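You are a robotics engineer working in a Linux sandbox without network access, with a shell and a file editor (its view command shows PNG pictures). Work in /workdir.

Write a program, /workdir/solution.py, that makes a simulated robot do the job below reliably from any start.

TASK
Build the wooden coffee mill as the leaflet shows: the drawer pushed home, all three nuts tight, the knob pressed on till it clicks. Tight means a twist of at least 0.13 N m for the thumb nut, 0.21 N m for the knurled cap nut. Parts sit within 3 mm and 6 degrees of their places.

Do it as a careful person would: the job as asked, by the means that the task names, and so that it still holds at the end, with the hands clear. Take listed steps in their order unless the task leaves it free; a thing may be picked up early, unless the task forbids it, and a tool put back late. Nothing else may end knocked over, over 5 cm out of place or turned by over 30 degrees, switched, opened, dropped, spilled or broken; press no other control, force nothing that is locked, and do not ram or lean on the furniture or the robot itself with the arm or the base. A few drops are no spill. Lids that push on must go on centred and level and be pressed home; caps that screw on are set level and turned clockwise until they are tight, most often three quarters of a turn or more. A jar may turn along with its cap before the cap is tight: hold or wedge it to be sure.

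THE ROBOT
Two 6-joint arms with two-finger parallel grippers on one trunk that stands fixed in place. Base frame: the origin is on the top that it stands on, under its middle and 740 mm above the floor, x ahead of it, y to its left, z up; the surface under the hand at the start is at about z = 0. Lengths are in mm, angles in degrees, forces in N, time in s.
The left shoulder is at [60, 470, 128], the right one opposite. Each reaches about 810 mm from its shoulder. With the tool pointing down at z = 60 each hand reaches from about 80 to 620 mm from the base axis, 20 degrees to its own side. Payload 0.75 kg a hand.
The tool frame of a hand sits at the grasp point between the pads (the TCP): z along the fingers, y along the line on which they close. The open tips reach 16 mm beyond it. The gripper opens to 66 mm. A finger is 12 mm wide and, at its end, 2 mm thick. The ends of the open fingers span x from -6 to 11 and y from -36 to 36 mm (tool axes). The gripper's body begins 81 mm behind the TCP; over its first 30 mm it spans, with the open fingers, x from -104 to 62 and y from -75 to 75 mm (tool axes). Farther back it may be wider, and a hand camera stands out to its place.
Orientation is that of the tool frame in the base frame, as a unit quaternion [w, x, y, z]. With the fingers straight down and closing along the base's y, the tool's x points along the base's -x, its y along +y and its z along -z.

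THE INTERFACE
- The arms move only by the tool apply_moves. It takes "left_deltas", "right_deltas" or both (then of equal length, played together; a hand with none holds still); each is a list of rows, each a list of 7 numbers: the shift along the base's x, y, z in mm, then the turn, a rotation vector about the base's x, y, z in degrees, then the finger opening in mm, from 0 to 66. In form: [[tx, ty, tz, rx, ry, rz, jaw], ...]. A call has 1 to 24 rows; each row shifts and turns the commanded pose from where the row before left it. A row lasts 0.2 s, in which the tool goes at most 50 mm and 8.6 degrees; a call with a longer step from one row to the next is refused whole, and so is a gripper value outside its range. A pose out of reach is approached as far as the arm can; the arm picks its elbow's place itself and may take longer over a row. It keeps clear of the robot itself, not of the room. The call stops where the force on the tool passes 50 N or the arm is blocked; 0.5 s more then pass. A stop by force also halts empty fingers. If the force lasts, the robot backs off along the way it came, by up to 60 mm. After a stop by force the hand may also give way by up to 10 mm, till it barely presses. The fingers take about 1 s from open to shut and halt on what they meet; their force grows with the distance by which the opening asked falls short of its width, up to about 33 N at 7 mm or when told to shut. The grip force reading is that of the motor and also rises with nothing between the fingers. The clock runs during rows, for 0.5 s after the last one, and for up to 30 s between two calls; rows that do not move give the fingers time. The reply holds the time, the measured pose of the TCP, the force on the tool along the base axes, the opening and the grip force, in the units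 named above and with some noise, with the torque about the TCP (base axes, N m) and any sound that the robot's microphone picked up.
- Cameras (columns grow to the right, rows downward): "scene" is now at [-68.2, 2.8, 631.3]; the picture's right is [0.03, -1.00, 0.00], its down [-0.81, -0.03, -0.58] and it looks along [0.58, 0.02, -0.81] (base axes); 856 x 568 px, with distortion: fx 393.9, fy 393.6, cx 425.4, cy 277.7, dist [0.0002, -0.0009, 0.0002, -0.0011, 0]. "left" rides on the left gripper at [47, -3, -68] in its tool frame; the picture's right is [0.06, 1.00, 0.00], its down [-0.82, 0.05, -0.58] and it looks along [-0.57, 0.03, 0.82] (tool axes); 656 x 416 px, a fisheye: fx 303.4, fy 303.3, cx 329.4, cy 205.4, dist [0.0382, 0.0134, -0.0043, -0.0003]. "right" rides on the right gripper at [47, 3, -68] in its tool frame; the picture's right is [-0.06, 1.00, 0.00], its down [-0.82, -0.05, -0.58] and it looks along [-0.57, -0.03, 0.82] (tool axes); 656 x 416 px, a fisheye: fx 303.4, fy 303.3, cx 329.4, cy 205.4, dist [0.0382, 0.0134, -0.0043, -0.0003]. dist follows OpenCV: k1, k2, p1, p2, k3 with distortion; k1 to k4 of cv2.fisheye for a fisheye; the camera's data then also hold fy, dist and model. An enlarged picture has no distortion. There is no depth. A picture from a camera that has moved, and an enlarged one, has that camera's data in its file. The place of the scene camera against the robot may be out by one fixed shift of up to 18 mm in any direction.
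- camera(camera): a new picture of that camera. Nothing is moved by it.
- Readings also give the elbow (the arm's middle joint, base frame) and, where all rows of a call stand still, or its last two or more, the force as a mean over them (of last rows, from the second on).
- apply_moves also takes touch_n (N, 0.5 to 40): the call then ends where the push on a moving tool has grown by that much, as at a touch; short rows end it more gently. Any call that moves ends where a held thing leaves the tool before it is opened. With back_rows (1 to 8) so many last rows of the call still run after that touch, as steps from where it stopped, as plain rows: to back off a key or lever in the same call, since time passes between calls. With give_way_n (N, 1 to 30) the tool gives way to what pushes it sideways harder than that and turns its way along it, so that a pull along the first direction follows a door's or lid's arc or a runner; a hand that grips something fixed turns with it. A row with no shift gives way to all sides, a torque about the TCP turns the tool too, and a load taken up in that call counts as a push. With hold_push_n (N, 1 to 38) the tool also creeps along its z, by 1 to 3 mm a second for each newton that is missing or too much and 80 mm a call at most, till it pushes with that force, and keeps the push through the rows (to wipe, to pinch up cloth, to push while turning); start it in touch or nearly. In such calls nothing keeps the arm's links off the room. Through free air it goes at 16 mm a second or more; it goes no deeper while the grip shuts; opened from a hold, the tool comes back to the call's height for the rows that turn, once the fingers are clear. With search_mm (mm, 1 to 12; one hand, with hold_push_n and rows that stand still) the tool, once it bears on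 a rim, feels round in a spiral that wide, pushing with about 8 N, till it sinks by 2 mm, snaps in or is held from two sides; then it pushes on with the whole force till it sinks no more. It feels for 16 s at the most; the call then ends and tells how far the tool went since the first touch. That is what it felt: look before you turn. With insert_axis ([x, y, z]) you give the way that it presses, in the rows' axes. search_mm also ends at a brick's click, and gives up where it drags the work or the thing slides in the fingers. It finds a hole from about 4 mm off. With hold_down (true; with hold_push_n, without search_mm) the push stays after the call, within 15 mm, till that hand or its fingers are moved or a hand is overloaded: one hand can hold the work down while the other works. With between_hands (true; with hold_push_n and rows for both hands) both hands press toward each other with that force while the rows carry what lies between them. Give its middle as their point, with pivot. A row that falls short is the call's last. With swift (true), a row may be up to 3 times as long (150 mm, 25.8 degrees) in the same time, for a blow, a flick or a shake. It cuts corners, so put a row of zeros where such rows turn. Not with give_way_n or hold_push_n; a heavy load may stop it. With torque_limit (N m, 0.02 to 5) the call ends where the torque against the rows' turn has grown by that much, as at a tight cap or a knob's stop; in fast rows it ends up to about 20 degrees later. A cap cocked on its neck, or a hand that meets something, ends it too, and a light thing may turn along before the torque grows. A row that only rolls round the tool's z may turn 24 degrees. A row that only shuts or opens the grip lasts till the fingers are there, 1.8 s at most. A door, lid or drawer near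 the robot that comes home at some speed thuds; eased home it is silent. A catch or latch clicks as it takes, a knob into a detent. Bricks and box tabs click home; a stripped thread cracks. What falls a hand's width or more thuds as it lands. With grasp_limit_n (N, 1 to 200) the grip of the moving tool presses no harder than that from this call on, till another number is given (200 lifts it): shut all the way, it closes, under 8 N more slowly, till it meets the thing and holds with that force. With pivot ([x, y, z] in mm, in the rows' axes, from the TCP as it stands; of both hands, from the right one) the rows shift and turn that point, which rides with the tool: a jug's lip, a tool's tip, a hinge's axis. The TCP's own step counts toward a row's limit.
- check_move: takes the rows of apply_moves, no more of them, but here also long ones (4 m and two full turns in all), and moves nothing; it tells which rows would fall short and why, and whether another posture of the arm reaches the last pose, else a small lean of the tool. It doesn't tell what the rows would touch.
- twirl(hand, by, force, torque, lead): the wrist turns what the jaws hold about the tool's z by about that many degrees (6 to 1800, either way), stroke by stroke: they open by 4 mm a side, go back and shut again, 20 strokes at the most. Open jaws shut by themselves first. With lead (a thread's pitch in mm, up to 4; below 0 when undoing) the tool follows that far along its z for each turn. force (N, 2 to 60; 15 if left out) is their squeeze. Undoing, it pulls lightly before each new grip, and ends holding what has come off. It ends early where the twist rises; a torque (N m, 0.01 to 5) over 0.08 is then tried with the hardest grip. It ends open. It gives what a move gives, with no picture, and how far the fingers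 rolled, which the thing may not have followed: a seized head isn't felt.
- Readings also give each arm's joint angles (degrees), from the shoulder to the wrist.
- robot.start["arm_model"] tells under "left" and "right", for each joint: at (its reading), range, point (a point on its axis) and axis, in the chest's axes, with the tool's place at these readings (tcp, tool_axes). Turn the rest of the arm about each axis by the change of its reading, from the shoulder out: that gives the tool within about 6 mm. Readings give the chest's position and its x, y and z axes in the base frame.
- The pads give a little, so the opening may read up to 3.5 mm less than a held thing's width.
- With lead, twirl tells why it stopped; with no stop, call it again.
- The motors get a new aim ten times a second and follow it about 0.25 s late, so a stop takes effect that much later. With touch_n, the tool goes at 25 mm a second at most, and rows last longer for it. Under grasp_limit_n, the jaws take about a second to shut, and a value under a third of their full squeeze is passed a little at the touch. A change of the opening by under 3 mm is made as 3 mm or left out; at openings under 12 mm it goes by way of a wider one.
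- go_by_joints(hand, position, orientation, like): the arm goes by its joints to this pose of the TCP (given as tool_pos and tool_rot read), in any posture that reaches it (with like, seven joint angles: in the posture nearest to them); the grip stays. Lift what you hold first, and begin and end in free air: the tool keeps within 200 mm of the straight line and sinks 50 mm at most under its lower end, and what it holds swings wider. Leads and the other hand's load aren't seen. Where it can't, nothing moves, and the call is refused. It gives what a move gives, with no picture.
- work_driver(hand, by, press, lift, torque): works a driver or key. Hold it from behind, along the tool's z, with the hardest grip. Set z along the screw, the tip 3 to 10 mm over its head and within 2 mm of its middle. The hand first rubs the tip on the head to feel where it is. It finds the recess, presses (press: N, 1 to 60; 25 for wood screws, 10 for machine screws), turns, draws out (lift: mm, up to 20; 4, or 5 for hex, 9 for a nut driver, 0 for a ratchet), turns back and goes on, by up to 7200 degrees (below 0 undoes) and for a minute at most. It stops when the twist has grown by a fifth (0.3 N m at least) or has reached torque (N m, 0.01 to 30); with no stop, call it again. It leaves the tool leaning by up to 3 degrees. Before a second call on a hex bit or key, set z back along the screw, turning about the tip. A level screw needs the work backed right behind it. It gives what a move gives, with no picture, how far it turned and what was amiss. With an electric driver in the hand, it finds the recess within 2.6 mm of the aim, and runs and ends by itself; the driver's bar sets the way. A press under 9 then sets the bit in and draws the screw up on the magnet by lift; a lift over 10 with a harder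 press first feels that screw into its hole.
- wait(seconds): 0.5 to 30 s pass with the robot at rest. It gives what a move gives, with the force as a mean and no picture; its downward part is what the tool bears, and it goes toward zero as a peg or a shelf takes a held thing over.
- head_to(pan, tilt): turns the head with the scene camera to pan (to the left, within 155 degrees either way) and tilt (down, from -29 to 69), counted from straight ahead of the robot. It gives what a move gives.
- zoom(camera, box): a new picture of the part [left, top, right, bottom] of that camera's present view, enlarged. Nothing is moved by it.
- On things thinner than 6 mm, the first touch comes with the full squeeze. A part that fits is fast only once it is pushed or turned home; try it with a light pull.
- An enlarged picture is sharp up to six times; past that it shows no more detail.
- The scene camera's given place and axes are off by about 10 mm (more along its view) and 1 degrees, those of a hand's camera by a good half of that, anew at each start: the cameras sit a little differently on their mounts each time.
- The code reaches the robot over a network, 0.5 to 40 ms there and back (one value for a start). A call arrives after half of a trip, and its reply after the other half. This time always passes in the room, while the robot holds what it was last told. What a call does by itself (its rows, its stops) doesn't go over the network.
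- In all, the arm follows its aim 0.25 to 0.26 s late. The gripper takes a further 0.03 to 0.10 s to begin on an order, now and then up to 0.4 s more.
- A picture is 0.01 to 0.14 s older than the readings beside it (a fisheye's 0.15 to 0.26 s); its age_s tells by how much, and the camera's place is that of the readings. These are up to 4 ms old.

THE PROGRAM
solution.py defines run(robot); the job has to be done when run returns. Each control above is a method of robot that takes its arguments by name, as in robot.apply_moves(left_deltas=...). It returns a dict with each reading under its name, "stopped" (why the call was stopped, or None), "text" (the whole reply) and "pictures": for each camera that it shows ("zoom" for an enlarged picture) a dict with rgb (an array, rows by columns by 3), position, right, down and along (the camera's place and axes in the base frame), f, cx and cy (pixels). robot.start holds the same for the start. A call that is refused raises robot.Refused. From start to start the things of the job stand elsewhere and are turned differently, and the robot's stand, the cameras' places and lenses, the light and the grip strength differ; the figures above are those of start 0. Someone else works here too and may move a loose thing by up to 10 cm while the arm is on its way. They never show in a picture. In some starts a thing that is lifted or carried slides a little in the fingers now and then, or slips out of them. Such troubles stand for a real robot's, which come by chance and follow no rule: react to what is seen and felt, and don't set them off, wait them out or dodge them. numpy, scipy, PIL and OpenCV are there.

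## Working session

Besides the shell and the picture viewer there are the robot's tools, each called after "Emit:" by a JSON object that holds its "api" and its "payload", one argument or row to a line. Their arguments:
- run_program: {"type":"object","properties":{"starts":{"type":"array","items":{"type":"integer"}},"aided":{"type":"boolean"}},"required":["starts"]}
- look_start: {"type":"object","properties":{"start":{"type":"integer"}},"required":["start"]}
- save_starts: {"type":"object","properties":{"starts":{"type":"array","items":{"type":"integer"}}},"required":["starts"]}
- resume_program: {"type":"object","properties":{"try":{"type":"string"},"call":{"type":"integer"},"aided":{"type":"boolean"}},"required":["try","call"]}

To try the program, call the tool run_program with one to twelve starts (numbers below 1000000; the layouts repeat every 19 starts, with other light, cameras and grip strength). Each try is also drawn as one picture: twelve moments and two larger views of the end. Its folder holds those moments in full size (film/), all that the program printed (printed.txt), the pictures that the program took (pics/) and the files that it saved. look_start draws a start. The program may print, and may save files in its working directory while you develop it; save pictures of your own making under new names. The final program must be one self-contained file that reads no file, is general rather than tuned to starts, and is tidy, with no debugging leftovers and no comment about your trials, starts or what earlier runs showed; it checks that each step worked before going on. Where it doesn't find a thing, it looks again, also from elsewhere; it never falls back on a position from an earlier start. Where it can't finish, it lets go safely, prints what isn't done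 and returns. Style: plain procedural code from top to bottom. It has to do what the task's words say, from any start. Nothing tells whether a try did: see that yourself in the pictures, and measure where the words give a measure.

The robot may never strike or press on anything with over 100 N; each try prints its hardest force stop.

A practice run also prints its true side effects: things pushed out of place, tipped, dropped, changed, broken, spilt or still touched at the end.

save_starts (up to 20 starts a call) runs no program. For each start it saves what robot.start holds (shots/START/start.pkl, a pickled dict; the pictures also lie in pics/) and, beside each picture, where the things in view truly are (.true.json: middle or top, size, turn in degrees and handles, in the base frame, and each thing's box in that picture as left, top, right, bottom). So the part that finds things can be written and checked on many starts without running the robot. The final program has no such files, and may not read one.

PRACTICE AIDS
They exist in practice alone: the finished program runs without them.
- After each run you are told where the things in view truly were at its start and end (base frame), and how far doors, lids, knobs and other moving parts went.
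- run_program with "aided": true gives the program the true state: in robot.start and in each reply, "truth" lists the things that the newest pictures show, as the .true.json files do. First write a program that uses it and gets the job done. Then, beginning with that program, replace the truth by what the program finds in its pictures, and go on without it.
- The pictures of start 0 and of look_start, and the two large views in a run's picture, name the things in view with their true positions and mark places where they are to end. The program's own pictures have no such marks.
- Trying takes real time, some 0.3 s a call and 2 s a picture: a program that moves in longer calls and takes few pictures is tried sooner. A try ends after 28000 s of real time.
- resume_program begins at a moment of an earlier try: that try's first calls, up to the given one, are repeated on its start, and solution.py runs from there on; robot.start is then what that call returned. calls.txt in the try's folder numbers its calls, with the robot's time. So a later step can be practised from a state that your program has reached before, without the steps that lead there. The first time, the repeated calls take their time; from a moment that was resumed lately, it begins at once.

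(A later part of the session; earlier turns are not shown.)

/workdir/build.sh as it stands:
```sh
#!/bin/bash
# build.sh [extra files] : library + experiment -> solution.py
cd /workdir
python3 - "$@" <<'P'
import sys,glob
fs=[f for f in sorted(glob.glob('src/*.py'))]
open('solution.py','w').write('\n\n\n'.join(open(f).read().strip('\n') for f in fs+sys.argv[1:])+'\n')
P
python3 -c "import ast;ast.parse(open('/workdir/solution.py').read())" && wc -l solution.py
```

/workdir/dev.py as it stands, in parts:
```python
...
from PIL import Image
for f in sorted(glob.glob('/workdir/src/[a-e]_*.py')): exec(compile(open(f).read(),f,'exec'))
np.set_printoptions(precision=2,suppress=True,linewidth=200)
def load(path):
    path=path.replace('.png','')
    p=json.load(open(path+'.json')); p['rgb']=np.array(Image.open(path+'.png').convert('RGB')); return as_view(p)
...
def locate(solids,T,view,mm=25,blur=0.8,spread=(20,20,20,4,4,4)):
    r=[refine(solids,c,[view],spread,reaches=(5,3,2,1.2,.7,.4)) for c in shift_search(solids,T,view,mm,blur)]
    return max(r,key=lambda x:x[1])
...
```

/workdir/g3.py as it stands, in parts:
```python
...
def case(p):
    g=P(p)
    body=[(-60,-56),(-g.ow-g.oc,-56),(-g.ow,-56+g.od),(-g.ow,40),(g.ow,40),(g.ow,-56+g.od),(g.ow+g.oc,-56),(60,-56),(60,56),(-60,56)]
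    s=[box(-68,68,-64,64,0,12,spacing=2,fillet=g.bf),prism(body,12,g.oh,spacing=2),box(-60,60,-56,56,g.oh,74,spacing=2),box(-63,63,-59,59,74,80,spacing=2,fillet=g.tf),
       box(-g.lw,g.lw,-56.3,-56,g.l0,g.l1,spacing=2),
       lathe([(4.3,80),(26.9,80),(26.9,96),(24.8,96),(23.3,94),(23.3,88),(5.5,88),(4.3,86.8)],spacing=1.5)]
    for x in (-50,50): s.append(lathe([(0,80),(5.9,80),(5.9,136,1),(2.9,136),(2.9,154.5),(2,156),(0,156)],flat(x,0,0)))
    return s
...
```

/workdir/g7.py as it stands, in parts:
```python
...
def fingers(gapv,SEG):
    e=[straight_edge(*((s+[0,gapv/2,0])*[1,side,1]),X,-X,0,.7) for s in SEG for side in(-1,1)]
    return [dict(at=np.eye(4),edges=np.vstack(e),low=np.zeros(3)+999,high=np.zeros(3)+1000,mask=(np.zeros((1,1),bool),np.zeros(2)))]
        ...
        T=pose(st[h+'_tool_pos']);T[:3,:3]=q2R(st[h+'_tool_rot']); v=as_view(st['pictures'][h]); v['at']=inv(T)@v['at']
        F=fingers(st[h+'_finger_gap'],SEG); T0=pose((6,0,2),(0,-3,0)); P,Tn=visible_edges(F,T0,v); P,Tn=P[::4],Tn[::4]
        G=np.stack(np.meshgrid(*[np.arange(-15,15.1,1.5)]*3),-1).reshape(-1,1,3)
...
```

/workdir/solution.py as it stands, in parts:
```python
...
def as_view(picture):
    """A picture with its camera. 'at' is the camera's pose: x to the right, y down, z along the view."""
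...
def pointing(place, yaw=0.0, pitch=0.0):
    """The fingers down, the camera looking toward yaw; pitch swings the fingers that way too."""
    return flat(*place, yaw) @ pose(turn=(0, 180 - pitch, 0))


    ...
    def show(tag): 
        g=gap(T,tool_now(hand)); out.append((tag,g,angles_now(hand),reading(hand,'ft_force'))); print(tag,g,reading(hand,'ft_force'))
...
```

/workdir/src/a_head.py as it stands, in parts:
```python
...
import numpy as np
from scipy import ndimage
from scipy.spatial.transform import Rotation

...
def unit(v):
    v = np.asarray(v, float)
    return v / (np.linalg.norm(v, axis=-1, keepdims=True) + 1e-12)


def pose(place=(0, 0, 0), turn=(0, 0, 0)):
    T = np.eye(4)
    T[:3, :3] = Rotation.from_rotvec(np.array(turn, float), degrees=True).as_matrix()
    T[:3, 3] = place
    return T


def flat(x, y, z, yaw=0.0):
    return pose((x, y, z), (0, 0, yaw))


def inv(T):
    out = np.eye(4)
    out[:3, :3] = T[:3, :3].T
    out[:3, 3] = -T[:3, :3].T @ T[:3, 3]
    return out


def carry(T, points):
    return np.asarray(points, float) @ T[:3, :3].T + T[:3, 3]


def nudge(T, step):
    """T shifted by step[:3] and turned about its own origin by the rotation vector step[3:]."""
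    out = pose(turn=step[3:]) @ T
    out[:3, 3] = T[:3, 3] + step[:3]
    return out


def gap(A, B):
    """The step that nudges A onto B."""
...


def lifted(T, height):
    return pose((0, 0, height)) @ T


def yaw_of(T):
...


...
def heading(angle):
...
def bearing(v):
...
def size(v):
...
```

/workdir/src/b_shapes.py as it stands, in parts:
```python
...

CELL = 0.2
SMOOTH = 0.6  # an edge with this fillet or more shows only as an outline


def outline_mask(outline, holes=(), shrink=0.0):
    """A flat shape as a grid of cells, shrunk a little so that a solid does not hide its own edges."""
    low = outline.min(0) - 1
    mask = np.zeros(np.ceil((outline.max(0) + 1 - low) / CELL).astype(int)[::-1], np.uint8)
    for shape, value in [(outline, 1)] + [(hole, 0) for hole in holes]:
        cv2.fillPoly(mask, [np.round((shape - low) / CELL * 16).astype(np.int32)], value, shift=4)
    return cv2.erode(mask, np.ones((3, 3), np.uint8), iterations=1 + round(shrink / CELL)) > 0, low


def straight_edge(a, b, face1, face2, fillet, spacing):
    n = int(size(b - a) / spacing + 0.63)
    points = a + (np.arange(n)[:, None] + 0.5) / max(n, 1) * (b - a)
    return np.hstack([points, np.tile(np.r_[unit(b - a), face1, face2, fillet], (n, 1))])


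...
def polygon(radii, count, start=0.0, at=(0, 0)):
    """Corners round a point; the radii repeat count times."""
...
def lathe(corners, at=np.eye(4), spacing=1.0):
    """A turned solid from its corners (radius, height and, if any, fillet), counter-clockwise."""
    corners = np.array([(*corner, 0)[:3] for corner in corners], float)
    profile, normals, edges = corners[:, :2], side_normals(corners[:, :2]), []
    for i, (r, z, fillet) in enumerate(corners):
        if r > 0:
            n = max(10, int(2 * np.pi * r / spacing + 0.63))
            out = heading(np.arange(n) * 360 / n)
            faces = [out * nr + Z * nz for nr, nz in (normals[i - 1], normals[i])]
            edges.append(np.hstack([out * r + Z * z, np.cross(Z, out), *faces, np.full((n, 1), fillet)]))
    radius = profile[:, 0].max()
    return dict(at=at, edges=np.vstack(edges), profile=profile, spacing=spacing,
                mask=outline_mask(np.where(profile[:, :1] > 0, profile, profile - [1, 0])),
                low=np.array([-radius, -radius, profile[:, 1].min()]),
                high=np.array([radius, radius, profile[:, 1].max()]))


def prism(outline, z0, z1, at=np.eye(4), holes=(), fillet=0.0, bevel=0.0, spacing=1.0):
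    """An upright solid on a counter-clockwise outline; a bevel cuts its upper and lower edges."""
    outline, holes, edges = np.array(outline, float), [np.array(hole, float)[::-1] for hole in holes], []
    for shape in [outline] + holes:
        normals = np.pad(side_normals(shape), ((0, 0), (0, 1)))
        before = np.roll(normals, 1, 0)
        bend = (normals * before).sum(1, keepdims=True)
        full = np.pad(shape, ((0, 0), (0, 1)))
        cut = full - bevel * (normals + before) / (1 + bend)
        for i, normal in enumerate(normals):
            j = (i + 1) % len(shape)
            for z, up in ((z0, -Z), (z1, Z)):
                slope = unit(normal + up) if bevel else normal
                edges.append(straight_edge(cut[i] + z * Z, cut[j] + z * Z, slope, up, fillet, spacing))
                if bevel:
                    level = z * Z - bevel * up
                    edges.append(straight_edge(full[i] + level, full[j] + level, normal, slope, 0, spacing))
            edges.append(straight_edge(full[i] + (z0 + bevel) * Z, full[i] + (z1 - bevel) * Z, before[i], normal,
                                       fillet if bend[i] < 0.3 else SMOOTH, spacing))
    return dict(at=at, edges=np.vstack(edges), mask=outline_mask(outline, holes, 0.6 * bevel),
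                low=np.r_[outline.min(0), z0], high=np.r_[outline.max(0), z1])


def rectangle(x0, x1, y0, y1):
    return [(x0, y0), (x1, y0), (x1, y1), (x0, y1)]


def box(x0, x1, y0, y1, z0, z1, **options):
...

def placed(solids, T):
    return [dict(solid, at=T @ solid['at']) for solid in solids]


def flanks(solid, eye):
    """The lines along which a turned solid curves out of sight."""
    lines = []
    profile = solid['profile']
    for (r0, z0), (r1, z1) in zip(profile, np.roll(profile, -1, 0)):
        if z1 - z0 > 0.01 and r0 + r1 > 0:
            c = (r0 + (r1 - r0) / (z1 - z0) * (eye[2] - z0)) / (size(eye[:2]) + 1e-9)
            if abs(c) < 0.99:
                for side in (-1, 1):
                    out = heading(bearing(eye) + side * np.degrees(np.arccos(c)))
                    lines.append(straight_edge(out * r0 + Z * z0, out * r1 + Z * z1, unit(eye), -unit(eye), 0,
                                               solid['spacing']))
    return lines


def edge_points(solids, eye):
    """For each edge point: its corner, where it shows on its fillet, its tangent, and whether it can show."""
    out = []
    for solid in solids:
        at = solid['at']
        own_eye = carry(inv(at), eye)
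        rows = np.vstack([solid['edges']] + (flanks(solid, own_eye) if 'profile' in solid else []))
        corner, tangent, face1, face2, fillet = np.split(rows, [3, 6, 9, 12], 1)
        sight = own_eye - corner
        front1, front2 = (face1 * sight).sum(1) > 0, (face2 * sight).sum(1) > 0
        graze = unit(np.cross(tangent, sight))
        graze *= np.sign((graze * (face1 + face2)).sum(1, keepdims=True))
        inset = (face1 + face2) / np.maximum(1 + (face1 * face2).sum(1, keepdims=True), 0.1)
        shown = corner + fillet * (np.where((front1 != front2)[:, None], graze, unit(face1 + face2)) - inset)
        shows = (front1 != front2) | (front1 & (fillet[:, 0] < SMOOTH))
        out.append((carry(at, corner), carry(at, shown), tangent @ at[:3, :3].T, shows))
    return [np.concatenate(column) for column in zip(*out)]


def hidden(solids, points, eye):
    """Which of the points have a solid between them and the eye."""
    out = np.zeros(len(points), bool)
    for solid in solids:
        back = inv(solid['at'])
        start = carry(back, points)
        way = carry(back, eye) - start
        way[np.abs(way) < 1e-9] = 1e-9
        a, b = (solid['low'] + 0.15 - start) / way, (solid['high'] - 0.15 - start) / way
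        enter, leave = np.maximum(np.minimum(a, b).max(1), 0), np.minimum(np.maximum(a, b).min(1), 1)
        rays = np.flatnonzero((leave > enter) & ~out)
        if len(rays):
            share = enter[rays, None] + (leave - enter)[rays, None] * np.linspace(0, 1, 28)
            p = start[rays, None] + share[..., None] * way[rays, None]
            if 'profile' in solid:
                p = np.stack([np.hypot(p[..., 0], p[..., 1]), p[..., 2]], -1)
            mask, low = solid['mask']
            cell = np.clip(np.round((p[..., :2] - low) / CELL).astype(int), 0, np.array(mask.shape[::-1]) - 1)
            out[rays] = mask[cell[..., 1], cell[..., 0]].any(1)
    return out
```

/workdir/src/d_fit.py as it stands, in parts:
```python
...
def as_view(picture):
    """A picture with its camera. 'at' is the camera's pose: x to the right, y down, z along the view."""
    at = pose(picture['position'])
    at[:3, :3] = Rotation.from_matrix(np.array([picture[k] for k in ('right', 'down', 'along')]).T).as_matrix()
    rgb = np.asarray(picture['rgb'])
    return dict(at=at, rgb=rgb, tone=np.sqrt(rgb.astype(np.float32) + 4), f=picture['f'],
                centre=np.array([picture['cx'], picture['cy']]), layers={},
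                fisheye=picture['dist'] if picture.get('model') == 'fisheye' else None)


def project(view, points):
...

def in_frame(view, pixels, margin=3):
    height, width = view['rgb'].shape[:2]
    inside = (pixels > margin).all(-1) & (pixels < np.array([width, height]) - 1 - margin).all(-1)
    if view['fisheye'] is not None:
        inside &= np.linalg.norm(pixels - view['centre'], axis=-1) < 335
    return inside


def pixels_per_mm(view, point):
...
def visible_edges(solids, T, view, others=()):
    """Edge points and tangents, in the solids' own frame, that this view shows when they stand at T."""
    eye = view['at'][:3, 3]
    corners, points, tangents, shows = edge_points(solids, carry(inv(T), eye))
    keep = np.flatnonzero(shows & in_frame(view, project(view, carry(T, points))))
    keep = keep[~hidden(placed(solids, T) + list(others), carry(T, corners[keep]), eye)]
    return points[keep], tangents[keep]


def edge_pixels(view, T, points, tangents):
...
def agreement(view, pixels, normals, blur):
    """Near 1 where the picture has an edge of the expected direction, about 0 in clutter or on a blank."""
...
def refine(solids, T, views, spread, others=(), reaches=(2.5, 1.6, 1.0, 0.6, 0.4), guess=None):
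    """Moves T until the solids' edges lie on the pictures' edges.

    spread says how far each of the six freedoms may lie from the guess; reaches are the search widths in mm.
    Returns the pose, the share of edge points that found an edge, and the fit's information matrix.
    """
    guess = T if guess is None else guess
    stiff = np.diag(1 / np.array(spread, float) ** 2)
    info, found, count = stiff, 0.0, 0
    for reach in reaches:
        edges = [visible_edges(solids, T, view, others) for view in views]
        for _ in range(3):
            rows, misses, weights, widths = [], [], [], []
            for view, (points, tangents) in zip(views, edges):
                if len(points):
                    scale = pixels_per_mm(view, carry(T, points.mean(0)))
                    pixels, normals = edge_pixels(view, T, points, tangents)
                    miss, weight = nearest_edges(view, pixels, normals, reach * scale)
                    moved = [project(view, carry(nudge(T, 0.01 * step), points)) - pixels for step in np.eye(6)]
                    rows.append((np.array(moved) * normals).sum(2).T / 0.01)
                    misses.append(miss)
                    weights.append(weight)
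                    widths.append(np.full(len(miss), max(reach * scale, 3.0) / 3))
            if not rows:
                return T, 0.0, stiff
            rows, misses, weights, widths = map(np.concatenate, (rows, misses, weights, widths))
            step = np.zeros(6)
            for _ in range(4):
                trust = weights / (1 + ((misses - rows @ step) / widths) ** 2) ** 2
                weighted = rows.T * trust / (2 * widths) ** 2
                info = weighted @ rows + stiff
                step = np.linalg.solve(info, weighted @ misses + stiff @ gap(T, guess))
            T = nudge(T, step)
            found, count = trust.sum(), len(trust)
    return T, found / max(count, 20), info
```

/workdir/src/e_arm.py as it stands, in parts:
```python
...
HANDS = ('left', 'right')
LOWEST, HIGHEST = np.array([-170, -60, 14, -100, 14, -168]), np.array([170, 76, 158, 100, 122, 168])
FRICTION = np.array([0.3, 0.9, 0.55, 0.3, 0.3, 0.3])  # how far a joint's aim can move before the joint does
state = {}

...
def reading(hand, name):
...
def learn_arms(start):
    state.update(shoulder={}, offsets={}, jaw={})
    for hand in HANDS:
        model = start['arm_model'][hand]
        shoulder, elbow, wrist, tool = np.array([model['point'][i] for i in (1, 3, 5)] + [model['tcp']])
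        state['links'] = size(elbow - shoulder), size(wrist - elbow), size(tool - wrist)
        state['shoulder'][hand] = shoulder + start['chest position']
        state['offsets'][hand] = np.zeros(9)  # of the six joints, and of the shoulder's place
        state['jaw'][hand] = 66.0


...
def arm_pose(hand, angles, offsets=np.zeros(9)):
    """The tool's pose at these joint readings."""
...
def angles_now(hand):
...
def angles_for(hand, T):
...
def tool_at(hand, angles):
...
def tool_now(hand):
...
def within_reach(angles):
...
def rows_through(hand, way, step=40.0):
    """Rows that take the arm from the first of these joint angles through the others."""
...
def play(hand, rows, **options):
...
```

```bash
cd /workdir
python3 - <<'E'
s=open('/workdir/src/b_shapes.py').read()
old=s[s.index('def outline_mask('):s.index('def straight_edge(')]
new='''def section(outline, holes=()):
    """A flat shape as a grid of distances from its outline, below zero inside."""
    low = outline.min(0) - 1
    cell = max(0.15, np.ptp(outline, axis=0).max() / 500)
    mask = np.zeros(np.ceil((outline.max(0) + 1 - low) / cell).astype(int)[::-1] + 1, np.uint8)
    for shape, value in [(outline, 1)] + [(hole, 0) for hole in holes]:
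        cv2.fillPoly(mask, [np.round((shape - low) / cell * 16).astype(np.int32)], value, shift=4)
    outside, inside = (cv2.distanceTransform(m, cv2.DIST_L2, 5) for m in (1 - mask, mask))
    return (outside - inside + 1) * cell, low, cell


def solid(edges, at, spacing, **shape):
    edges = np.vstack(edges)
    dots = edges[::max(1, round(3 / spacing)), :3]
    return dict(edges=edges, at=at, spacing=spacing, dots=dots, **shape)


'''
s=s.replace(old,new).replace('CELL = 0.2\n','')
old=s[s.index('    return dict(at=at, edges=np.vstack(edges), profile'):s.index('def prism(')]
s=s.replace(old,'''    return solid(edges, at, spacing, profile=profile, bevel=0.0,
                 section=section(np.where(profile[:, :1] > 0, profile, profile - [1, 0])),
                 low=np.array([-radius, -radius, profile[:, 1].min()]),
                 high=np.array([radius, radius, profile[:, 1].max()]))


''')
old=s[s.index('    return dict(at=at, edges=np.vstack(edges), mask'):s.index('def rectangle(')]
s=s.replace(old,'''    return solid(edges, at, spacing, section=section(outline, holes), bevel=bevel,
                 low=np.r_[outline.min(0), z0], high=np.r_[outline.max(0), z1])


''')
s=s.replace('''def placed(solids, T):
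    return [dict(solid, at=T @ solid['at']) for solid in solids]
''','''def placed(solids, T):
    return [dict(body, at=T @ body['at']) for body in solids]


def distance(body, points):
    """How far points, given in a solid's own frame, are from it; below zero inside."""
    field, low, cell = body['section']
    turned = 'profile' in body
    plane = np.stack([np.hypot(points[..., 0], points[..., 1]), points[..., 2]], -1) if turned else points[..., :2]
    grid = (plane - low) / cell
    near = np.clip(np.round(grid), 0, np.array(field.shape[::-1]) - 1)
    flat_way = field[near[..., 1].astype(int), near[..., 0].astype(int)]
    flat_way = np.where(flat_way > 0, np.hypot(flat_way, np.linalg.norm(grid - near, axis=-1) * cell), flat_way)
    if turned:
        return flat_way
    up = np.maximum(body['low'][2] - points[..., 2], points[..., 2] - body['high'][2])
    return np.where((flat_way > 0) & (up > 0), np.hypot(flat_way, up), np.maximum(flat_way, up))


def clearance(solids, poses, others, enough=25.0):
    """For each pose of the solids, how far they stay from the others, up to what is enough."""
    room = np.full(len(poses), enough)
    middles = np.array([carry(other['at'], (other['low'] + other['high']) / 2) for other in others])
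    radii = np.array([size(other['high'] - other['low']) / 2 for other in others])
    for body in solids:
        at, radius = poses @ body['at'], size(body['high'] - body['low']) / 2
        middle = carry(at, [(body['low'] + body['high']) / 2])
        close = np.linalg.norm(middle - middles, axis=-1) < radius + radii + enough
        for k in np.flatnonzero(close.any(0)):
            other, which = others[k], np.flatnonzero(close[:, k] & (room > -3))
            which = which[distance(other, carry(inv(other['at']), middle[which, 0])) < radius + room[which]]
            if len(which):
                between = inv(other['at']) @ at[which]
                room[which] = np.minimum.reduce([room[which], distance(other, carry(between, body['dots'])).min(1),
                                                 distance(body, carry(inv(between), other['dots'])).min(1)])
    return room


def all_dots(solids):
    return np.vstack([carry(body['at'], body['dots']) for body in solids])
''')
old=s[s.index('            p = start[rays, None] + share'):s.index('    return out\n',s.index('def hidden('))]
s=s.replace(old,'''            depth = distance(body, start[rays, None] + share[..., None] * way[rays, None])
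            out[rays] = depth.min(1) < -0.12 - 0.3 * body['bevel']
''')
i=s.index('def flanks(')
t=s[i:]
import re
t=re.sub(r"for solid in solids","for body in solids",t); t=t.replace("solid['","body['").replace("flanks(solid,","flanks(body,").replace("in solid else","in body else")
s=s[:i]+t
open('/workdir/src/b_shapes.py','w').write(s)
s=open('/workdir/src/a_head.py').read()
old=s[s.index('def inv('):s.index('def nudge(')]
s=s.replace(old,'''def inv(T):
    return np.linalg.inv(T)


def carry(T, points):
    points = np.asarray(points, float)
    return points @ T[..., :3, :3].swapaxes(-1, -2) + (T[..., None, :3, 3] if T.ndim > 2 else T[:3, 3])


''')
s=s.replace('from scipy import ndimage\n','from scipy import ndimage, optimize\n')
open('/workdir/src/a_head.py','w').write(s)
E
cat > src/c_parts.py <<'E'
# ---------------------------------------------------------------- the mill's parts, the other things, the hand
# A part's own frame lies on its axis, at its underside, as it sits in the mill. The case's front faces its -y.

def teeth(count, tip, outer, inner):
    return np.array([heading(360 / count * k + turn)[:2] * radius
                     for k in range(count) for turn, radius in ((-tip, outer), (tip, outer), (180 / count, inner))])


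def plain(body):
    """A solid that hides and hinders, but whose edges don't show."""
    return dict(body, edges=body['edges'][:0], plain=True)


def bores_only(body, radius):
    """A solid that shows no edges farther than this from its axis."""
    return dict(body, edges=body['edges'][np.hypot(*body['edges'][:, :2].T) < radius])


POSTS = (-50, 50)
CRANK_ARM = 80.0
CASE_WALLS = [(-60, -56), (-30.7, -56), (-26, -52), (-26, 40), (26, 40), (26, -52), (30.7, -56), (60, -56), (60, 56),
              (-60, 56)]
SHAPES = {
    'case': [box(-68, 68, -64, 64, 0, 12, spacing=2, fillet=3.5), prism(CASE_WALLS, 12, 50, spacing=2),
             box(-60, 60, -56, 56, 50, 74, spacing=2), box(-63, 63, -59, 59, 74, 80, spacing=2, fillet=2.5),
             box(-25, 25, -56.3, -56, 56, 68, spacing=2),
             lathe([(4.3, 80), (26.9, 80), (26.9, 96), (24.8, 96), (23.3, 94), (23.3, 88), (5.5, 88), (4.3, 86.8)],
                   spacing=1.5)]
    + [lathe([(0, 80), (5.9, 80), (5.9, 136, 1), (2.9, 136), (2.9, 154.5), (2, 156), (0, 156)], flat(x, 0, 0))
       for x in POSTS],
    'drawer': [prism(rectangle(-24.9, 24.9, 0, 92), 0, 37, holes=[rectangle(-21.5, 21.5, 3.4, 88.6)], spacing=1.5),
               plain(box(-24, 24, 1, 91, 0, 4, spacing=3)), box(-29, 29, -9, 0, 0, 40, fillet=1.5, spacing=1.5),
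               lathe([(0, 9), (5.7, 9), (5.7, 17.8), (9.5, 20.6, 0.6), (9.5, 31, 1.5), (0, 31)],
                     pose((0, 0, 20.5), (90, 0, 0)))],
    'shaft': [lathe([(0, 0), (4, 0), (4, 7), (15, 7), (7.9, 25), (5.9, 25), (5.9, 78.5, 0.5), (0, 78.5)]),
              prism(polygon([4.65], 6, 30), 78.5, 99, fillet=0.3, spacing=0.7),
              lathe([(0, 99), (2.9, 99), (2.9, 109.5), (2, 111), (0, 111)], spacing=0.7)],
    'ring': [lathe([(17.5, 0), (22.8, 0), (22.8, 18.8), (17.8, 18.8), (12.6, 11.8), (12.6, 6)])]
    + [box(-4, 4, a, b, 1, 6.8, fillet=0.5) for a, b in ((22, 26.2), (-26.2, -22))],
    'hopper': [lathe([(27.2, 0), (30.5, 0), (30.5, 18.8), (38.2, 28.8), (38.2, 49, 0.8), (35.1, 49), (35.1, 30),
                      (27.2, 20)], spacing=1.5)],
    'bridge': [lathe([(6.35, 0), (12.9, 0, 0.8), (12.9, 10, 0.8), (6.35, 10)])]
    + [lathe([(3.45, 0), (9.85, 0, 0.8), (9.85, 10, 0.8), (3.45, 10)], flat(x, 0, 0)) for x in POSTS]
    + [box(a, b, -6.8, 6.8, 0, 9, fillet=0.8) for a, b in ((-44, -9), (9, 44))],
    'thumb nut': [prism(teeth(12, 3.4, 10.5, 9.9), 0, 12.5, bevel=0.5, spacing=0.7, holes=[polygon([4], 12)]),
                  bores_only(lathe([(3.05, 0), (5, 0, 1), (5, 12.5, 1), (3.05, 12.5)], spacing=0.5), 4)],
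    'collar': [lathe([(6.13, 1), (7.1, 0), (9.5, 0), (10, 0.5), (10, 12), (9.5, 12.5), (7.1, 12.5), (6.13, 11.5)],
                     spacing=0.7)],
    'wheel': [prism(teeth(10, 4.4, 17.5, 14.6), 0, 9, holes=[polygon([5.7], 24)], bevel=0.6, spacing=0.7)],
    'crank': [lathe([(5.5, 0, 1), (10.9, 0, 0.6), (10.9, 13, 0.6), (5.5, 13, 1)]),
              bores_only(prism(polygon([7], 6, 30), 0, 13, holes=[polygon([4.9], 6, 30)], spacing=0.7), 5.2),
              box(9, 74, -5.5, 5.5, 0.4, 8.6, fillet=0.8),
              lathe([(0, 0.3), (9.8, 0.3, 0.6), (9.8, 8.8, 0.6), (3.5, 8.8), (3.5, 24), (2.5, 25), (0, 25)],
                    flat(CRANK_ARM, 0, 0), spacing=0.7)],
    'cap nut': [prism(teeth(12, 3.3, 11, 10.4), 0, 10, bevel=0.5, spacing=0.7),
                lathe([(0, 10)] + [(10.3 * c, 10 + 8 * s, SMOOTH) for c, s, _ in heading(np.arange(0, 90, 18))]
                      + [(0, 18)], spacing=0.7)],
    'knob': [lathe([(3.8, 17), (3.8, 1), (4.8, 0), (11.8, 0), (12.4, 0.6), (12.4, 18), (14.8, 25.2, 3), (14.8, 32.1),
                    (8.9, 38.2), (0, 38.2), (0, 17)])],
    'block': [lathe([(4.3, 0), (27, 0, 0.6), (27, 16, 0.6), (4.3, 16)], spacing=1.5)],
    'leaflet': [box(-210, 210, 0, 297, -4, 0, at=pose(turn=(63, 0, 0)), spacing=4)],
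}

# The straight edges of the finger on the tool's +y side, with its pad at y = 0.
FINGER_EDGES = np.array([
    [(7.65, -0.11, 16.25), (-2.23, -0.11, 15.8)], [(7.65, -0.11, 16.25), (15.09, 4.05, -23.44)],
    [(-2.23, -0.11, 15.8), (-24.7, 6.13, -45.3)], [(7.65, 1.62, 16.25), (15.17, 19.66, -23.44)],
    [(1.24, 1.62, -0.7), (4.9, 3.7, -20.55)], [(1.24, 1.62, -0.7), (-3.49, 3.7, -20.94)]])
TIP = np.array([2.7, 0, 16.0])


def finger_solids(side):
    """One finger as wedges that widen toward its root, with its pad at y = 0."""
    wedges = []
    for near, far, x0, x1 in ((0, 10, -6, 10), (10, 24, -11, 12.5), (24, 42, -18, 16), (42, 97, -36, 32)):
        back = [min(1.8 + 0.45 * v, 42) for v in (near, far)]
        outline = [(0, 16 - far), (back[1], 16 - far), (back[0], 16 - near), (0, 16 - near)]
        outline = [(side * y, z) for y, z in outline][::side]
        wedges.append(prism(outline, x0, x1, at=pose(turn=120 * unit([1, 1, 1])), spacing=3 + far / 20))
    return wedges


def finger_screen(side):
    """A plate through one finger that hides from the hand's camera what that finger hides."""
    back, far = (a + (b - a) * 80 / (a[2] - b[2]) for a, b in FINGER_EDGES[[3, 2]] * [1, side, 1])
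    corners = np.array([(8.3, 0.3 * side, 16.8), back + X, far - X, (-2.9, -0.5 * side, 16.6)])
    at = pose(corners[0])
    normal = unit(np.cross(back - corners[0], far - corners[0]))
    at[:3, :3] = np.array([unit(back - corners[0]), np.cross(normal, unit(back - corners[0])), normal]).T
    return prism(carry(inv(at), corners)[:, :2], -0.4, 0.4, at=at, spacing=10)


FINGERS = {side: finger_solids(side) for side in (-1, 1)}
SCREENS = {side: [finger_screen(side)] for side in (-1, 1)}
PALM = [box(-104, 62, -75, 75, -135, -81, spacing=12), lathe([(0, -245), (48, -245), (48, -135), (0, -135)], spacing=15)]


def pair(fingers, opening):
    return [body for side in (-1, 1) for body in placed(fingers[side], pose((0, side * opening / 2, 0)))]


def hand_solids(opening):
    return pair(FINGERS, opening) + PALM
E
python3 - <<'E'
s=open('/workdir/src/b_shapes.py').read()
s=s.replace("(flanks(body, own_eye) if 'profile' in body else [])","(flanks(body, own_eye) if 'profile' in body and 'plain' not in body else [])")
open('/workdir/src/b_shapes.py','w').write(s)
s=open('/workdir/src/c_parts.py').read()
s=s.replace('''def plain(body):
    """A solid that hides and hinders, but whose edges don't show."""
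    return dict(body, edges=body['edges'][:0], plain=True)


def bores_only(body, radius):
    """A solid that shows no edges farther than this from its axis."""
    return dict(body, edges=body['edges'][np.hypot(*body['edges'][:, :2].T) < radius])
''','''def plain(body, bore=0.0):
    """A solid whose edges don't show, but for those of a bore within this radius."""
    return dict(body, edges=body['edges'][np.hypot(*body['edges'][:, :2].T) < bore], plain=True)
''').replace('bores_only(','plain(')
s=s.replace("""prism(teeth(12, 3.4, 10.5, 9.9), 0, 12.5, bevel=0.5, spacing=0.7, holes=[polygon([4], 12)]),
                  plain(lathe([(3.05, 0), (5, 0, 1), (5, 12.5, 1), (3.05, 12.5)], spacing=0.5), 4)]""","""prism(teeth(12, 3.4, 10.5, 9.9), 0, 12.5, bevel=0.5, spacing=0.7),
                  plain(lathe([(3.05, 0), (5, 0), (5, 12.5), (3.05, 12.5)], spacing=0.5), 4)]""")
open('/workdir/src/c_parts.py','w').write(s)
E
python3 - <<'E'
from dev import *
st=pickle.load(open('shots/0/start.pkl','rb')); v=as_view(st['pictures']['scene'])
def ground(u,z=0):
    d=v['at'][:3,:3]@np.r_[(np.array(u)-v['centre'])/v['f'],1]; c=v['at'][:3,3]; return c+d*(z-c[2])/d[2]
for u in [(222,372),(180,512),(55,370),(663,387),(712,553),(850,392),(437,447),(398,487),(476,487),(135,143),(740,152),(0,497)]: print(u,ground(u))
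t=time.time(); print(clearance(hand_solids(40),np.array([pointing([0,0,z],45) for z in range(90,200,10)]),SHAPES['case']),time.time()-t)
E
```

```text
(222, 372) [176.88 352.63   0.  ]
(180, 512) [-25.99 343.47   0.  ]
(55, 370) [171.65 635.39   0.  ]
(663, 387) [ 173.72 -380.4     0.  ]
(712, 553) [ -50.25 -373.33    0.  ]
(850, 392) [ 174.72 -682.62    0.  ]
(437, 447) [ 69.49 -10.42   0.  ]
(398, 487) [14.07 44.49  0.  ]
(476, 487) [ 17.52 -66.81   0.  ]
(135, 143) [789.72 786.27   0.  ]
(740, 152) [ 800.72 -772.88    0.  ]
(0, 497) [-15.84 604.16   0.  ]
[-3.9  -3.9  -3.27 -3.27  0.    8.96 11.99 16.27 19.98 23.59 25.  ] 0.004889726638793945
```

```bash
cd /workdir && cat > src/f_move.py <<'E'
# ---------------------------------------------------------------- where things are, and moving among them
# things[name] has its kind and one of: at (on the table), seat (in the case's frame), held (hand, pose in the tool's).

things = {}
TABLE = [box(-1000, 1000, -1000, 1000, -200, 0, spacing=500)]
ROBOT = ([box(-250, 175, y - 110, y + 110, 0, 20, spacing=10) for y in (-470, 470)]
         + [lathe([(0, 0), (80, 0), (80, 150), (0, 150)], flat(60, y, 0), spacing=10) for y in (-470, 470)]
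         + [lathe([(0, 0), (56, 0), (56, 30), (0, 30)], spacing=10),
            lathe([(0, 0), (36, 0), (36, 700), (0, 700)], pose(turn=(0, -14, 0)), spacing=10)])
STILL = np.zeros(6)


class Failed(Exception):
    """A step could not be done."""


def place_of(name):
    thing = things[name]
    if 'seat' in thing:
        return things['case']['at'] @ thing['seat']
    if 'held' in thing:
        return tool_now(thing['held'][0]) @ thing['held'][1]
    return thing.get('at')


def note_place(name, **where):
    things[name] = dict(kind=things[name]['kind'], **where)


def shape_of(name):
    return SHAPES[things[name]['kind']]


def solids_around(*but):
    """Everything that stands on the table or sits in the mill."""
    return [body for name, thing in things.items() if name not in but and ('at' in thing or 'seat' in thing)
            for body in placed(shape_of(name), place_of(name))]


def held_by(hand):
    return next((name for name, thing in things.items() if thing.get('held', [None])[0] == hand), None)


def opening_of(hand):
    return max(reading(hand, 'finger_gap'), state['jaw'][hand])


def other(hand):
    return HANDS[1 - HANDS.index(hand)]


def obstacles(hand, *but):
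    return solids_around(*but) + ROBOT + placed(hand_solids(opening_of(other(hand))), tool_now(other(hand)))


def raised(hand, angles, height):
    """The same pose at least this high, drawn in toward the shoulder as far as that needs."""
    T = tool_at(hand, angles)
    T[2, 3] = max(T[2, 3], height)
    inward = unit((state['shoulder'][hand] - T[:3, 3]) * [1, 1, 0])
    while angles_for(hand, T)[2] < min(angles[2], 35) - 1:
        T[:3, 3] += 5 * inward
    return np.clip(angles_for(hand, T), np.minimum(LOWEST, angles), np.maximum(HIGHEST, angles))


def route(hand, goal):
    """Joint angles from here to the goal: the lowest way up, across and down that keeps clear of everything."""
    start, name = angles_now(hand), held_by(hand)
    moving = hand_solids(opening_of(hand)) + (placed(shape_of(name), things[name]['held'][1]) if name else [])
    others, ways = obstacles(hand) + TABLE, []
    heights = sorted(tool_at(hand, angles)[2, 3] for angles in (start, goal))
    for height in [0] + list(np.arange(heights[0] + 20, 400, 30)):
        way = [start, raised(hand, start, height), raised(hand, goal, height), goal]
        samples = np.vstack([np.linspace(a, b, int(np.abs(b - a).max() / 2.5) + 2) for a, b in zip(way, way[1:])])
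        poses = tool_at(hand, samples)
        room = clearance(moving, poses, others, 35.0)
        need = 30.0
        for end in (0, -1):
            need = np.minimum(need, room[end] - 2 + 0.2 * np.linalg.norm(poses[:, :3, 3] - poses[end, :3, 3], axis=1))
        ways.append(((room - need).min(), way))
        if ways[-1][0] >= 0:
            break
    return max(ways, key=lambda entry: entry[0])[1]


def travel(hand, T):
    """Takes the tool through free air to about this pose."""
    for _ in range(3):
        way = route(hand, angles_for(hand, T))
        reply = play(hand, rows_through(hand, way, 30.0 if held_by(hand) else 42.0) + [STILL])
        miss = gap(tool_now(hand), T)
        if not reply['stopped'] and size(miss[:3]) < 25 and size(miss[3:]) < 8:
            return
    raise Failed(f'the {hand} arm does not get through')


def glide(hand, T, step=15.0, **options):
    """Moves the tool toward this pose on a straight line, by so many mm a row."""
    start = tool_now(hand)
    move = gap(start, T)
    count = int(max(size(move[:3]) / step, size(move[3:]) / 5)) + 1
    poses = arm_pose(hand, angles_for(hand, np.array([nudge(start, move * k / count) for k in range(count + 1)])))
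    return play(hand, [gap(A, B) for A, B in zip(poses, poses[1:])] + [STILL], **options)


def settle(hand, T, within=1.5, tries=3):
    """Corrects the tool's pose until the joints' friction no longer keeps it from this one."""
    for _ in range(tries):
        miss = gap(tool_now(hand), T)
        if size(miss[:3]) > within or size(miss[3:]) > 1:
            glide(hand, T)


def creep(hand, T, direction, within=1.0, longest=12.0, **options):
    """Closes in on T along the direction in ever shorter steps, and keeps to the line meanwhile.

    Returns how far it is still short, if something has stopped it.
    """
    for _ in range(30):
        short = (T[:3, 3] - tool_now(hand)[:3, 3]) @ direction
        if short < within:
            break
        rest = short - min(longest, max(0.65 * short, min(short, 2.5)))
        if glide(hand, pose(-rest * direction) @ T, max((short - rest) / 3, 1.0), **options)['stopped']:
            break
    return (T[:3, 3] - tool_now(hand)[:3, 3]) @ direction


def rise(hand, height, direction=Z):
    """Moves the tool straight away by at least this much."""
    goal = pose((height + 3) * direction) @ tool_now(hand)
    for _ in range(4):
        if (goal[:3, 3] - tool_now(hand)[:3, 3]) @ direction > 5:
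            glide(hand, goal, 8.0)


def set_jaw(hand, opening, **options):
    state['jaw'][hand] = float(np.clip(opening, 0, 66))
    return play(hand, [STILL] * 3, **options)


def park(hand):
    T = pointing(state['shoulder'][hand] * [1, 1, 0] + [260, 0, 230], 0, 10)
    if size(gap(tool_now(hand), T)[:3]) > 40:
        travel(hand, T)
E
cat > src/g_look.py <<'E'
# ---------------------------------------------------------------- looking with the hands' cameras, and calibration

ON_TABLE = (30, 30, 3, 0.6, 0.6, 20)  # how far a thing's six freedoms may lie from what is believed of it


def zoom_in(camera, whole, points, margin):
    """An enlarged picture that takes in these points and so many mm around them."""
    height, width = whole['rgb'].shape[:2]
    pixels = np.clip(project(whole, points), 0, [width, height])
    half = np.ptp(pixels, axis=0) / 2 + margin * pixels_per_mm(whole, points.mean(0))
    half = np.maximum(half, width / 13)
    middle = (pixels.min(0) + pixels.max(0)) / 2
    corners = np.clip([middle - half, middle + half], 0, [width, height])
    return as_view(ask('zoom', camera=camera, box=[int(v) for v in corners.ravel()])['pictures']['zoom'])


def hand_view(hand, points=None, margin=10.0):
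    """A picture from the hand's camera: enlarged on these points if they need less than the whole of it."""
    at = tool_now(hand) @ state['mount'][hand]
    whole = dict(state['lens'][hand], at=at)
    if points is None or np.ptp(np.clip(project(whole, points), 0, [656, 416]), axis=0).max() > 380:
        view = as_view(ask('camera', camera=hand)['pictures'][hand])
    else:
        view = zoom_in(hand, whole, points, margin)
    return dict(view, at=at, screens=placed(pair(SCREENS, reading(hand, 'finger_gap')), tool_now(hand)))


def shifts_that_fit(solids, T, view, within, others, count=3):
    """The poses, shifted across the view by up to so many mm, at which the edges agree best with the picture."""
    points, tangents = visible_edges(solids, T, view, others)
    if len(points) < 10:
        return []
    centre = carry(T, points.mean(0))
    scale = pixels_per_mm(view, centre)
    blur = max(within / 25, size(points.std(0)) / 35, 0.3)
    pixels, normals = edge_pixels(view, T, *(a[::len(points) // 200 + 1] for a in (points, tangents)))
    steps = np.arange(-within, within + 0.01, 1.5 * blur) * scale
    grid = np.stack(np.meshgrid(steps, steps), -1)
    score = agreement(view, pixels + grid[:, :, None], normals, blur * scale).mean(-1)
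    peaks = np.argwhere(score == ndimage.maximum_filter(score, 5))
    peaks = peaks[np.argsort(-score[tuple(peaks.T)])][:count]
    rays = rays_through(view, project(view, centre) + grid[tuple(peaks.T)])
    sight = centre - view['at'][:3, 3]
    return [(score[tuple(peak)], pose(ray * size(sight) - sight) @ T, blur) for peak, ray in zip(peaks, rays)]


def fit_near(solids, T, view, within, spread, others=(), yaws=(0,)):
    """The best fitting pose within so many mm of T, and its share of edges found."""
    starts = [start for yaw in yaws for start in shifts_that_fit(solids, T @ flat(0, 0, 0, yaw), view, within, others)]
    starts.sort(key=lambda start: -start[0])
    fits = [(T, 0.0)]
    for score, start, blur in starts[:4]:
        if score > 0.7 * starts[0][0]:
            fine = max(0.3, 2.5 / pixels_per_mm(view, start[:3, 3]))
            guess = nudge(start, gap(start, T) * [0, 0, 1, 0, 0, 0]) if spread[0] > 3 * spread[2] else start
            fits.append(refine(solids, start, [view], spread, others, np.geomspace(max(3 * blur, fine), fine, 5), guess))
    return max(fits, key=lambda fit: fit[1])


def calibrate_mount(hand, picture):
    """Finds where the hand's camera truly sits, from how it sees the open fingers."""
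    state['lens'][hand] = whole = as_view(picture)
    whole['at'] = inv(arm_pose(hand, angles_now(hand))) @ whole['at']
    edges = [straight_edge(*((ends + Y * reading(hand, 'finger_gap') / 2) * [1, side, 1]), X, -X, 0, 0.7)
             for ends in FINGER_EDGES for side in (-1, 1)]
    fingers = [dict(plain(box(0, 1, 0, 1, 900, 901)), edges=np.vstack(edges))]
    points, tangents = (a[::4] for a in visible_edges(fingers, np.eye(4), whole))
    shifts = np.stack(np.meshgrid(*[np.arange(-18, 18.1, 1.5)] * 3), -1).reshape(-1, 1, 3)
    score = agreement(whole, *edge_pixels(whole, np.eye(4), points + shifts, tangents), 2.8).mean(1)
    spread = (20, 20, 20, 1, 1, 1)
    fits = [refine(fingers, pose(shifts[i, 0]), [whole], spread, (), (3, 2, 1.3, 0.8, 0.6)) for i in np.argsort(-score)[:4]]
    T = max(fits, key=lambda fit: fit[1])[0]
    close = dict(as_view(ask('zoom', camera=hand, box=[165, 86, 495, 416])['pictures']['zoom']), at=whole['at'])
    T = refine(fingers, T, [whole, close], spread, (), (0.8, 0.5, 0.4))[0]
    state['mount'][hand] = inv(T) @ whole['at']


def look_poses(hand, point, distances, count):
    """Free and reachable poses, as unlike each other as can be, from which the hand's camera sees this point."""
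    toward = bearing(point - state['shoulder'][hand])
    poses = []
    for far in distances:
        seen = state['mount'][hand][:3, 3] + far * unit([-0.33, 0, 1])
        for yaw in (0, -40, 40, -85, 85):
            for pitch in (0, 15, 30, 45):
                for lean in (0, -15, 15):
                    poses.append(pointing(point, toward + yaw, pitch) @ pose(turn=(lean, 0, 0)) @ pose(-seen))
    poses = np.array(poses)
    angles = angles_for(hand, poses)
    good = within_reach(angles) & (angles[:, 2] > 35)
    good[good] = clearance(hand_solids(66), poses[good], obstacles(hand) + TABLE, 45.0) > 44
    poses, angles, chosen = poses[good], angles[good] * [2, 1, 1, 1, 1, 0.4], [0]
    while len(chosen) < min(count, len(poses)):
        chosen.append(np.linalg.norm(angles[:, None] - angles[chosen], axis=-1).min(1).argmax())
    return poses[chosen] if len(poses) else []


def solve_offsets():
    """The joints' offsets and the case's places that best explain all the sightings of the case."""
    sightings, middle = state['sightings'], pose((0, 0, 80))
    stands = sorted({stand for _, _, _, stand in sightings})
    groups = [(hand, *map(np.array, zip(*[(q, seen, stands.index(stand)) for h, q, seen, stand in sightings if h == hand])))
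              for hand in HANDS if any(entry[0] == hand for entry in sightings)]
    last = {stand: tool_at(hand, q) @ seen for hand, q, seen, stand in sightings}

    def misses(x):
        offsets, cases = dict(zip(HANDS, x[:18].reshape(2, 9))), x[18:].reshape(-1, 3)
        out = [(x[:18].reshape(2, 9) / [2, 2, 2, 2, 2, 2, 2, 2, 10]).ravel()]
        for hand, angles, seen, stand in groups:
            error = inv(np.array([flat(cx, cy, 80, yaw) for cx, cy, yaw in cases]))[stand]
            error = error @ arm_pose(hand, angles, offsets[hand]) @ seen @ middle
            out += [error[:, :3, 3].ravel() / 0.6, Rotation.from_matrix(error[:, :3, :3]).as_rotvec(True).ravel() / 0.15]
        return np.concatenate(out)

    first = np.concatenate([state['offsets'][hand] for hand in HANDS] + [[*last[s][:2, 3], yaw_of(last[s])] for s in stands])
    x = optimize.least_squares(misses, first, loss='soft_l1', max_nfev=40).x
    state['offsets'] = dict(zip(HANDS, x[:18].reshape(2, 9)))
    things['case']['at'] = flat(x[-3], x[-2], 0, x[-1])


def calibrate_arm(hand, count):
    """Looks at the case from several sides, and learns from that how the arm's readings are off."""
    park(other(hand))
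    seen = 0
    for T in look_poses(hand, carry(place_of('case'), 70 * Z), (250, 310), count):
        travel(hand, T)
        rough = not any(entry[0] == hand for entry in state['sightings'])
        view = hand_view(hand, carry(place_of('case'), all_dots(SHAPES['case'])), 35 if rough else 15)
        at, share = fit_near(SHAPES['case'], place_of('case'), view, 50 if rough else 25, (30, 30, 30, 5, 5, 5),
                             solids_around('case'))
        if share > 0.2:
            state['sightings'].append((hand, angles_now(hand), inv(tool_now(hand)) @ at, state['stand']))
            solve_offsets()
            seen += 1
    return seen
E
python3 - <<'E'
s=open('/workdir/src/d_fit.py').read()
s=s.replace("""centre=np.array([picture['cx'], picture['cy']]), layers={},""","""centre=np.array([picture['cx'], picture['cy']]), layers={}, screens=[],""")
s=s.replace("placed(solids, T) + list(others)","placed(solids, T) + list(others) + view['screens']")
s=s.replace('''def in_frame(''','''def rays_through(view, pixels):
    """The directions in which these pixels look."""
    p = (np.asarray(pixels, float) - view['centre']) / view['f']
    if view['fisheye'] is not None:
        a = r = np.linalg.norm(p, axis=-1, keepdims=True) + 1e-9
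        for _ in range(5):
            a = r / np.polyval(list(view['fisheye'])[::-1] + [1], a * a)
        p = p / r * np.tan(np.minimum(a, 1.5))
    return unit(np.concatenate([p, np.ones_like(p[..., :1])], -1)) @ view['at'][:3, :3].T


def in_frame(''')
s=s.replace("""    Returns the pose, the share of edge points that found an edge, and the fit's information matrix.""","""    Returns the pose and the share of edge points that found an edge.""")
s=s.replace("info, found, count = stiff, 0.0, 0","found, count = 0.0, 0").replace("return T, 0.0, stiff","return T, 0.0").replace("return T, found / max(count, 20), info","return T, found / max(count, 20)")
s=s.replace("""                info = weighted @ rows + stiff
                step = np.linalg.solve(info, weighted""","""                step = np.linalg.solve(weighted @ rows + stiff, weighted""")
open('/workdir/src/d_fit.py','w').write(s)
s=open('/workdir/src/e_arm.py').read()
s=s.replace("FRICTION = np.array([0.3, 0.9, 0.55, 0.3, 0.3, 0.3])  # how far a joint's aim can move before the joint does\n","")
s=s.replace("np.array([-170, -60, 14, -100, 14, -168])","np.array([-170, -60, 26, -100, 14, -168])")
s=s.replace("state.update(shoulder={}, offsets={}, jaw={})","state.update(shoulder={}, offsets={}, jaw={}, lens={}, mount={}, sightings=[], stand=0)")
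open('/workdir/src/e_arm.py','w').write(s)
s=open('/workdir/dev.py').read()
s=s.replace("src/[a-e]_*.py","src/*.py").replace("r=[refine(solids,c,[view],spread,reaches=(5,3,2,1.2,.7,.4)) for","r=[(*refine(solids,c,[view],spread,reaches=(5,3,2,1.2,.7,.4)),0) for")
open('/workdir/dev.py','w').write(s)
E
cat > exp/debug.py <<'E'
import pickle,time,copy
from PIL import Image
np.set_printoptions(precision=2,suppress=True,linewidth=200)
DBG=dict(n=0,views=[],t0=time.time(),calls=[],truth={})
def say(*a): print(f"[{DBG['n']}]",*a)
_ask=ask
def ask(control,**k):
    r=_ask(control,**k); DBG['n']+=1
    for t in r.get('truth',[]) if isinstance(r.get('truth'),list) else []: DBG['truth'][t['name']]=t
    DBG['calls'].append((DBG['n'],control,k,{a:b for a,b in r.items() if a not in('pictures','text','truth')}))
    if r['stopped']: say('STOPPED',control,r['stopped'])
    extra=[l for l in r['text'].split('\n') if l.split(':')[0] not in robot_keys()]
    if extra and control not in('zoom','camera'): say('TEXT',' | '.join(extra)[:400])
    return r
def robot_keys(): return {'clock','chest position','chest axes','head pan, tilt',''}|{f'{h}_{k}' for h in HANDS for k in('tool_pos','tool_rot','ft_force','ft_torque','finger_gap','grip_force','joint angles','elbow')}
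_hand_view=hand_view
def hand_view(hand,*a,**k):
    v=_hand_view(hand,*a,**k); v['n']=DBG['n']; v['hand']=hand
    DBG['views'].append(dict({k:v[k] for k in('at','f','centre','fisheye','n','hand')},jpg=cv2.imencode('.png',v['rgb'])[1],q=angles_now(hand),tool=tool_now(hand),gap=reading(hand,'finger_gap'),things=copy.deepcopy(things),fits=[]))
    return v
_fit_near=fit_near
def fit_near(solids,T,view,*a,**k):
    t=time.time(); r=_fit_near(solids,T,view,*a,**k); kind=next((n for n,s in SHAPES.items() if s is solids),'mix')
    say('fit',kind,'share %.2f'%r[1],'moved',gap(T,r[0]),'%.1fs'%(time.time()-t))
    if DBG['views'] and view.get('n')==DBG['views'][-1]['n']: DBG['views'][-1]['fits'].append((kind,r[0],r[1],T))
    return r
def dump():
    pickle.dump(dict(views=DBG['views'],calls=DBG['calls'],things=things,state={k:v for k,v in state.items() if k not in('robot','reading','lens','scene')}),open('log.pkl','wb'))
    say('real time',round(time.time()-DBG['t0']))
TRUE={'mill case':'case','burr shaft':'shaft','ring burr':'ring','mill hopper':'hopper','bearing bridge':'bridge','nylon collar':'collar','notched wheel':'wheel','mill crank':'crank','mill drawer':'drawer','thumb nut':'thumb nut','knurled cap nut':'cap nut','crank knob':'knob','shaft block':'block','leaflet':'leaflet'}
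def from_truth(truth):
    z0=next(t['foot_top_z'][0] for t in truth if t['name']=='mill case'); out={}
    for t in truth:
        kind=TRUE[t['name']]; name=kind
        if kind=='thumb nut': name='thumb nut 2' if 'thumb nut 1' in out else 'thumb nut 1'
        d=all_dots(SHAPES[kind]); mid=(d.min(0)+d.max(0))/2
        T=flat(*(np.array(t['centre'])-[0,0,z0]),t['yaw'])
        if kind=='knob': T=T@pose(turn=(0,-82,0))
        if kind=='block' and t['tilt']==90: T=T@pose(turn=(90,0,0))
        out[name]=dict(kind=kind,at=T@pose(-mid))
    return out
def begin(robot):
    state.update(robot=robot,reading=robot.start); learn_arms(robot.start)
    things.update(from_truth(robot.start['truth']))
    for hand in HANDS: calibrate_mount(hand,robot.start['pictures'][hand]); say(hand,'mount',state['mount'][hand][:3,3])
E
cat > exp/e7.py <<'E'
def run(robot):
  try:
    begin(robot)
    for hand in HANDS: park(hand)
    for hand in HANDS:
        calibrate_arm(hand,7); say(hand,state['offsets'],place_of('case')[:3,3],yaw_of(place_of('case')))
    for hand,q,seen,_ in state['sightings']: say(hand,q,gap(lifted(place_of('case'),80),tool_at(hand,q)@seen@pose((0,0,80))))
    for name in things:
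        if name in('case','leaflet','block','thumb nut 2'): continue
        p=carry(place_of(name),all_dots(shape_of(name))); c=(p.min(0)+p.max(0))/2; hand='left' if c[1]>0 else 'right'; park(other(hand))
        d=max(150,1.7*size(np.ptp(p,axis=0)))
        for T in look_poses(hand,c,(d,d*1.2),4):
            travel(hand,T); v=hand_view(hand,p,8)
            fit_near(shape_of(name),place_of(name),v,12,ON_TABLE,solids_around(name),(0,180) if name=='knob' else (0,))
    park('left'); travel('right',pointing([230,-120,250],0,30)); whole=as_view(ask('camera',camera='scene')['pictures']['scene'])
    for T in (pointing([230,-120,250],0,0),pointing([230,-120,250],90,0),pointing([230,-120,250],40,50)):
        travel('right',T); v=zoom_in('scene',whole,carry(T,all_dots(hand_solids(66)[:-1])),20); pickle.dump((v['rgb'],v['at'],v['f'],v['centre'],tool_now('right')),open(f'hand{DBG["n"]}.pkl','wb'))
  finally: dump()
E
./build.sh exp/debug.py exp/e7.py
```

```text
962 solution.py
```

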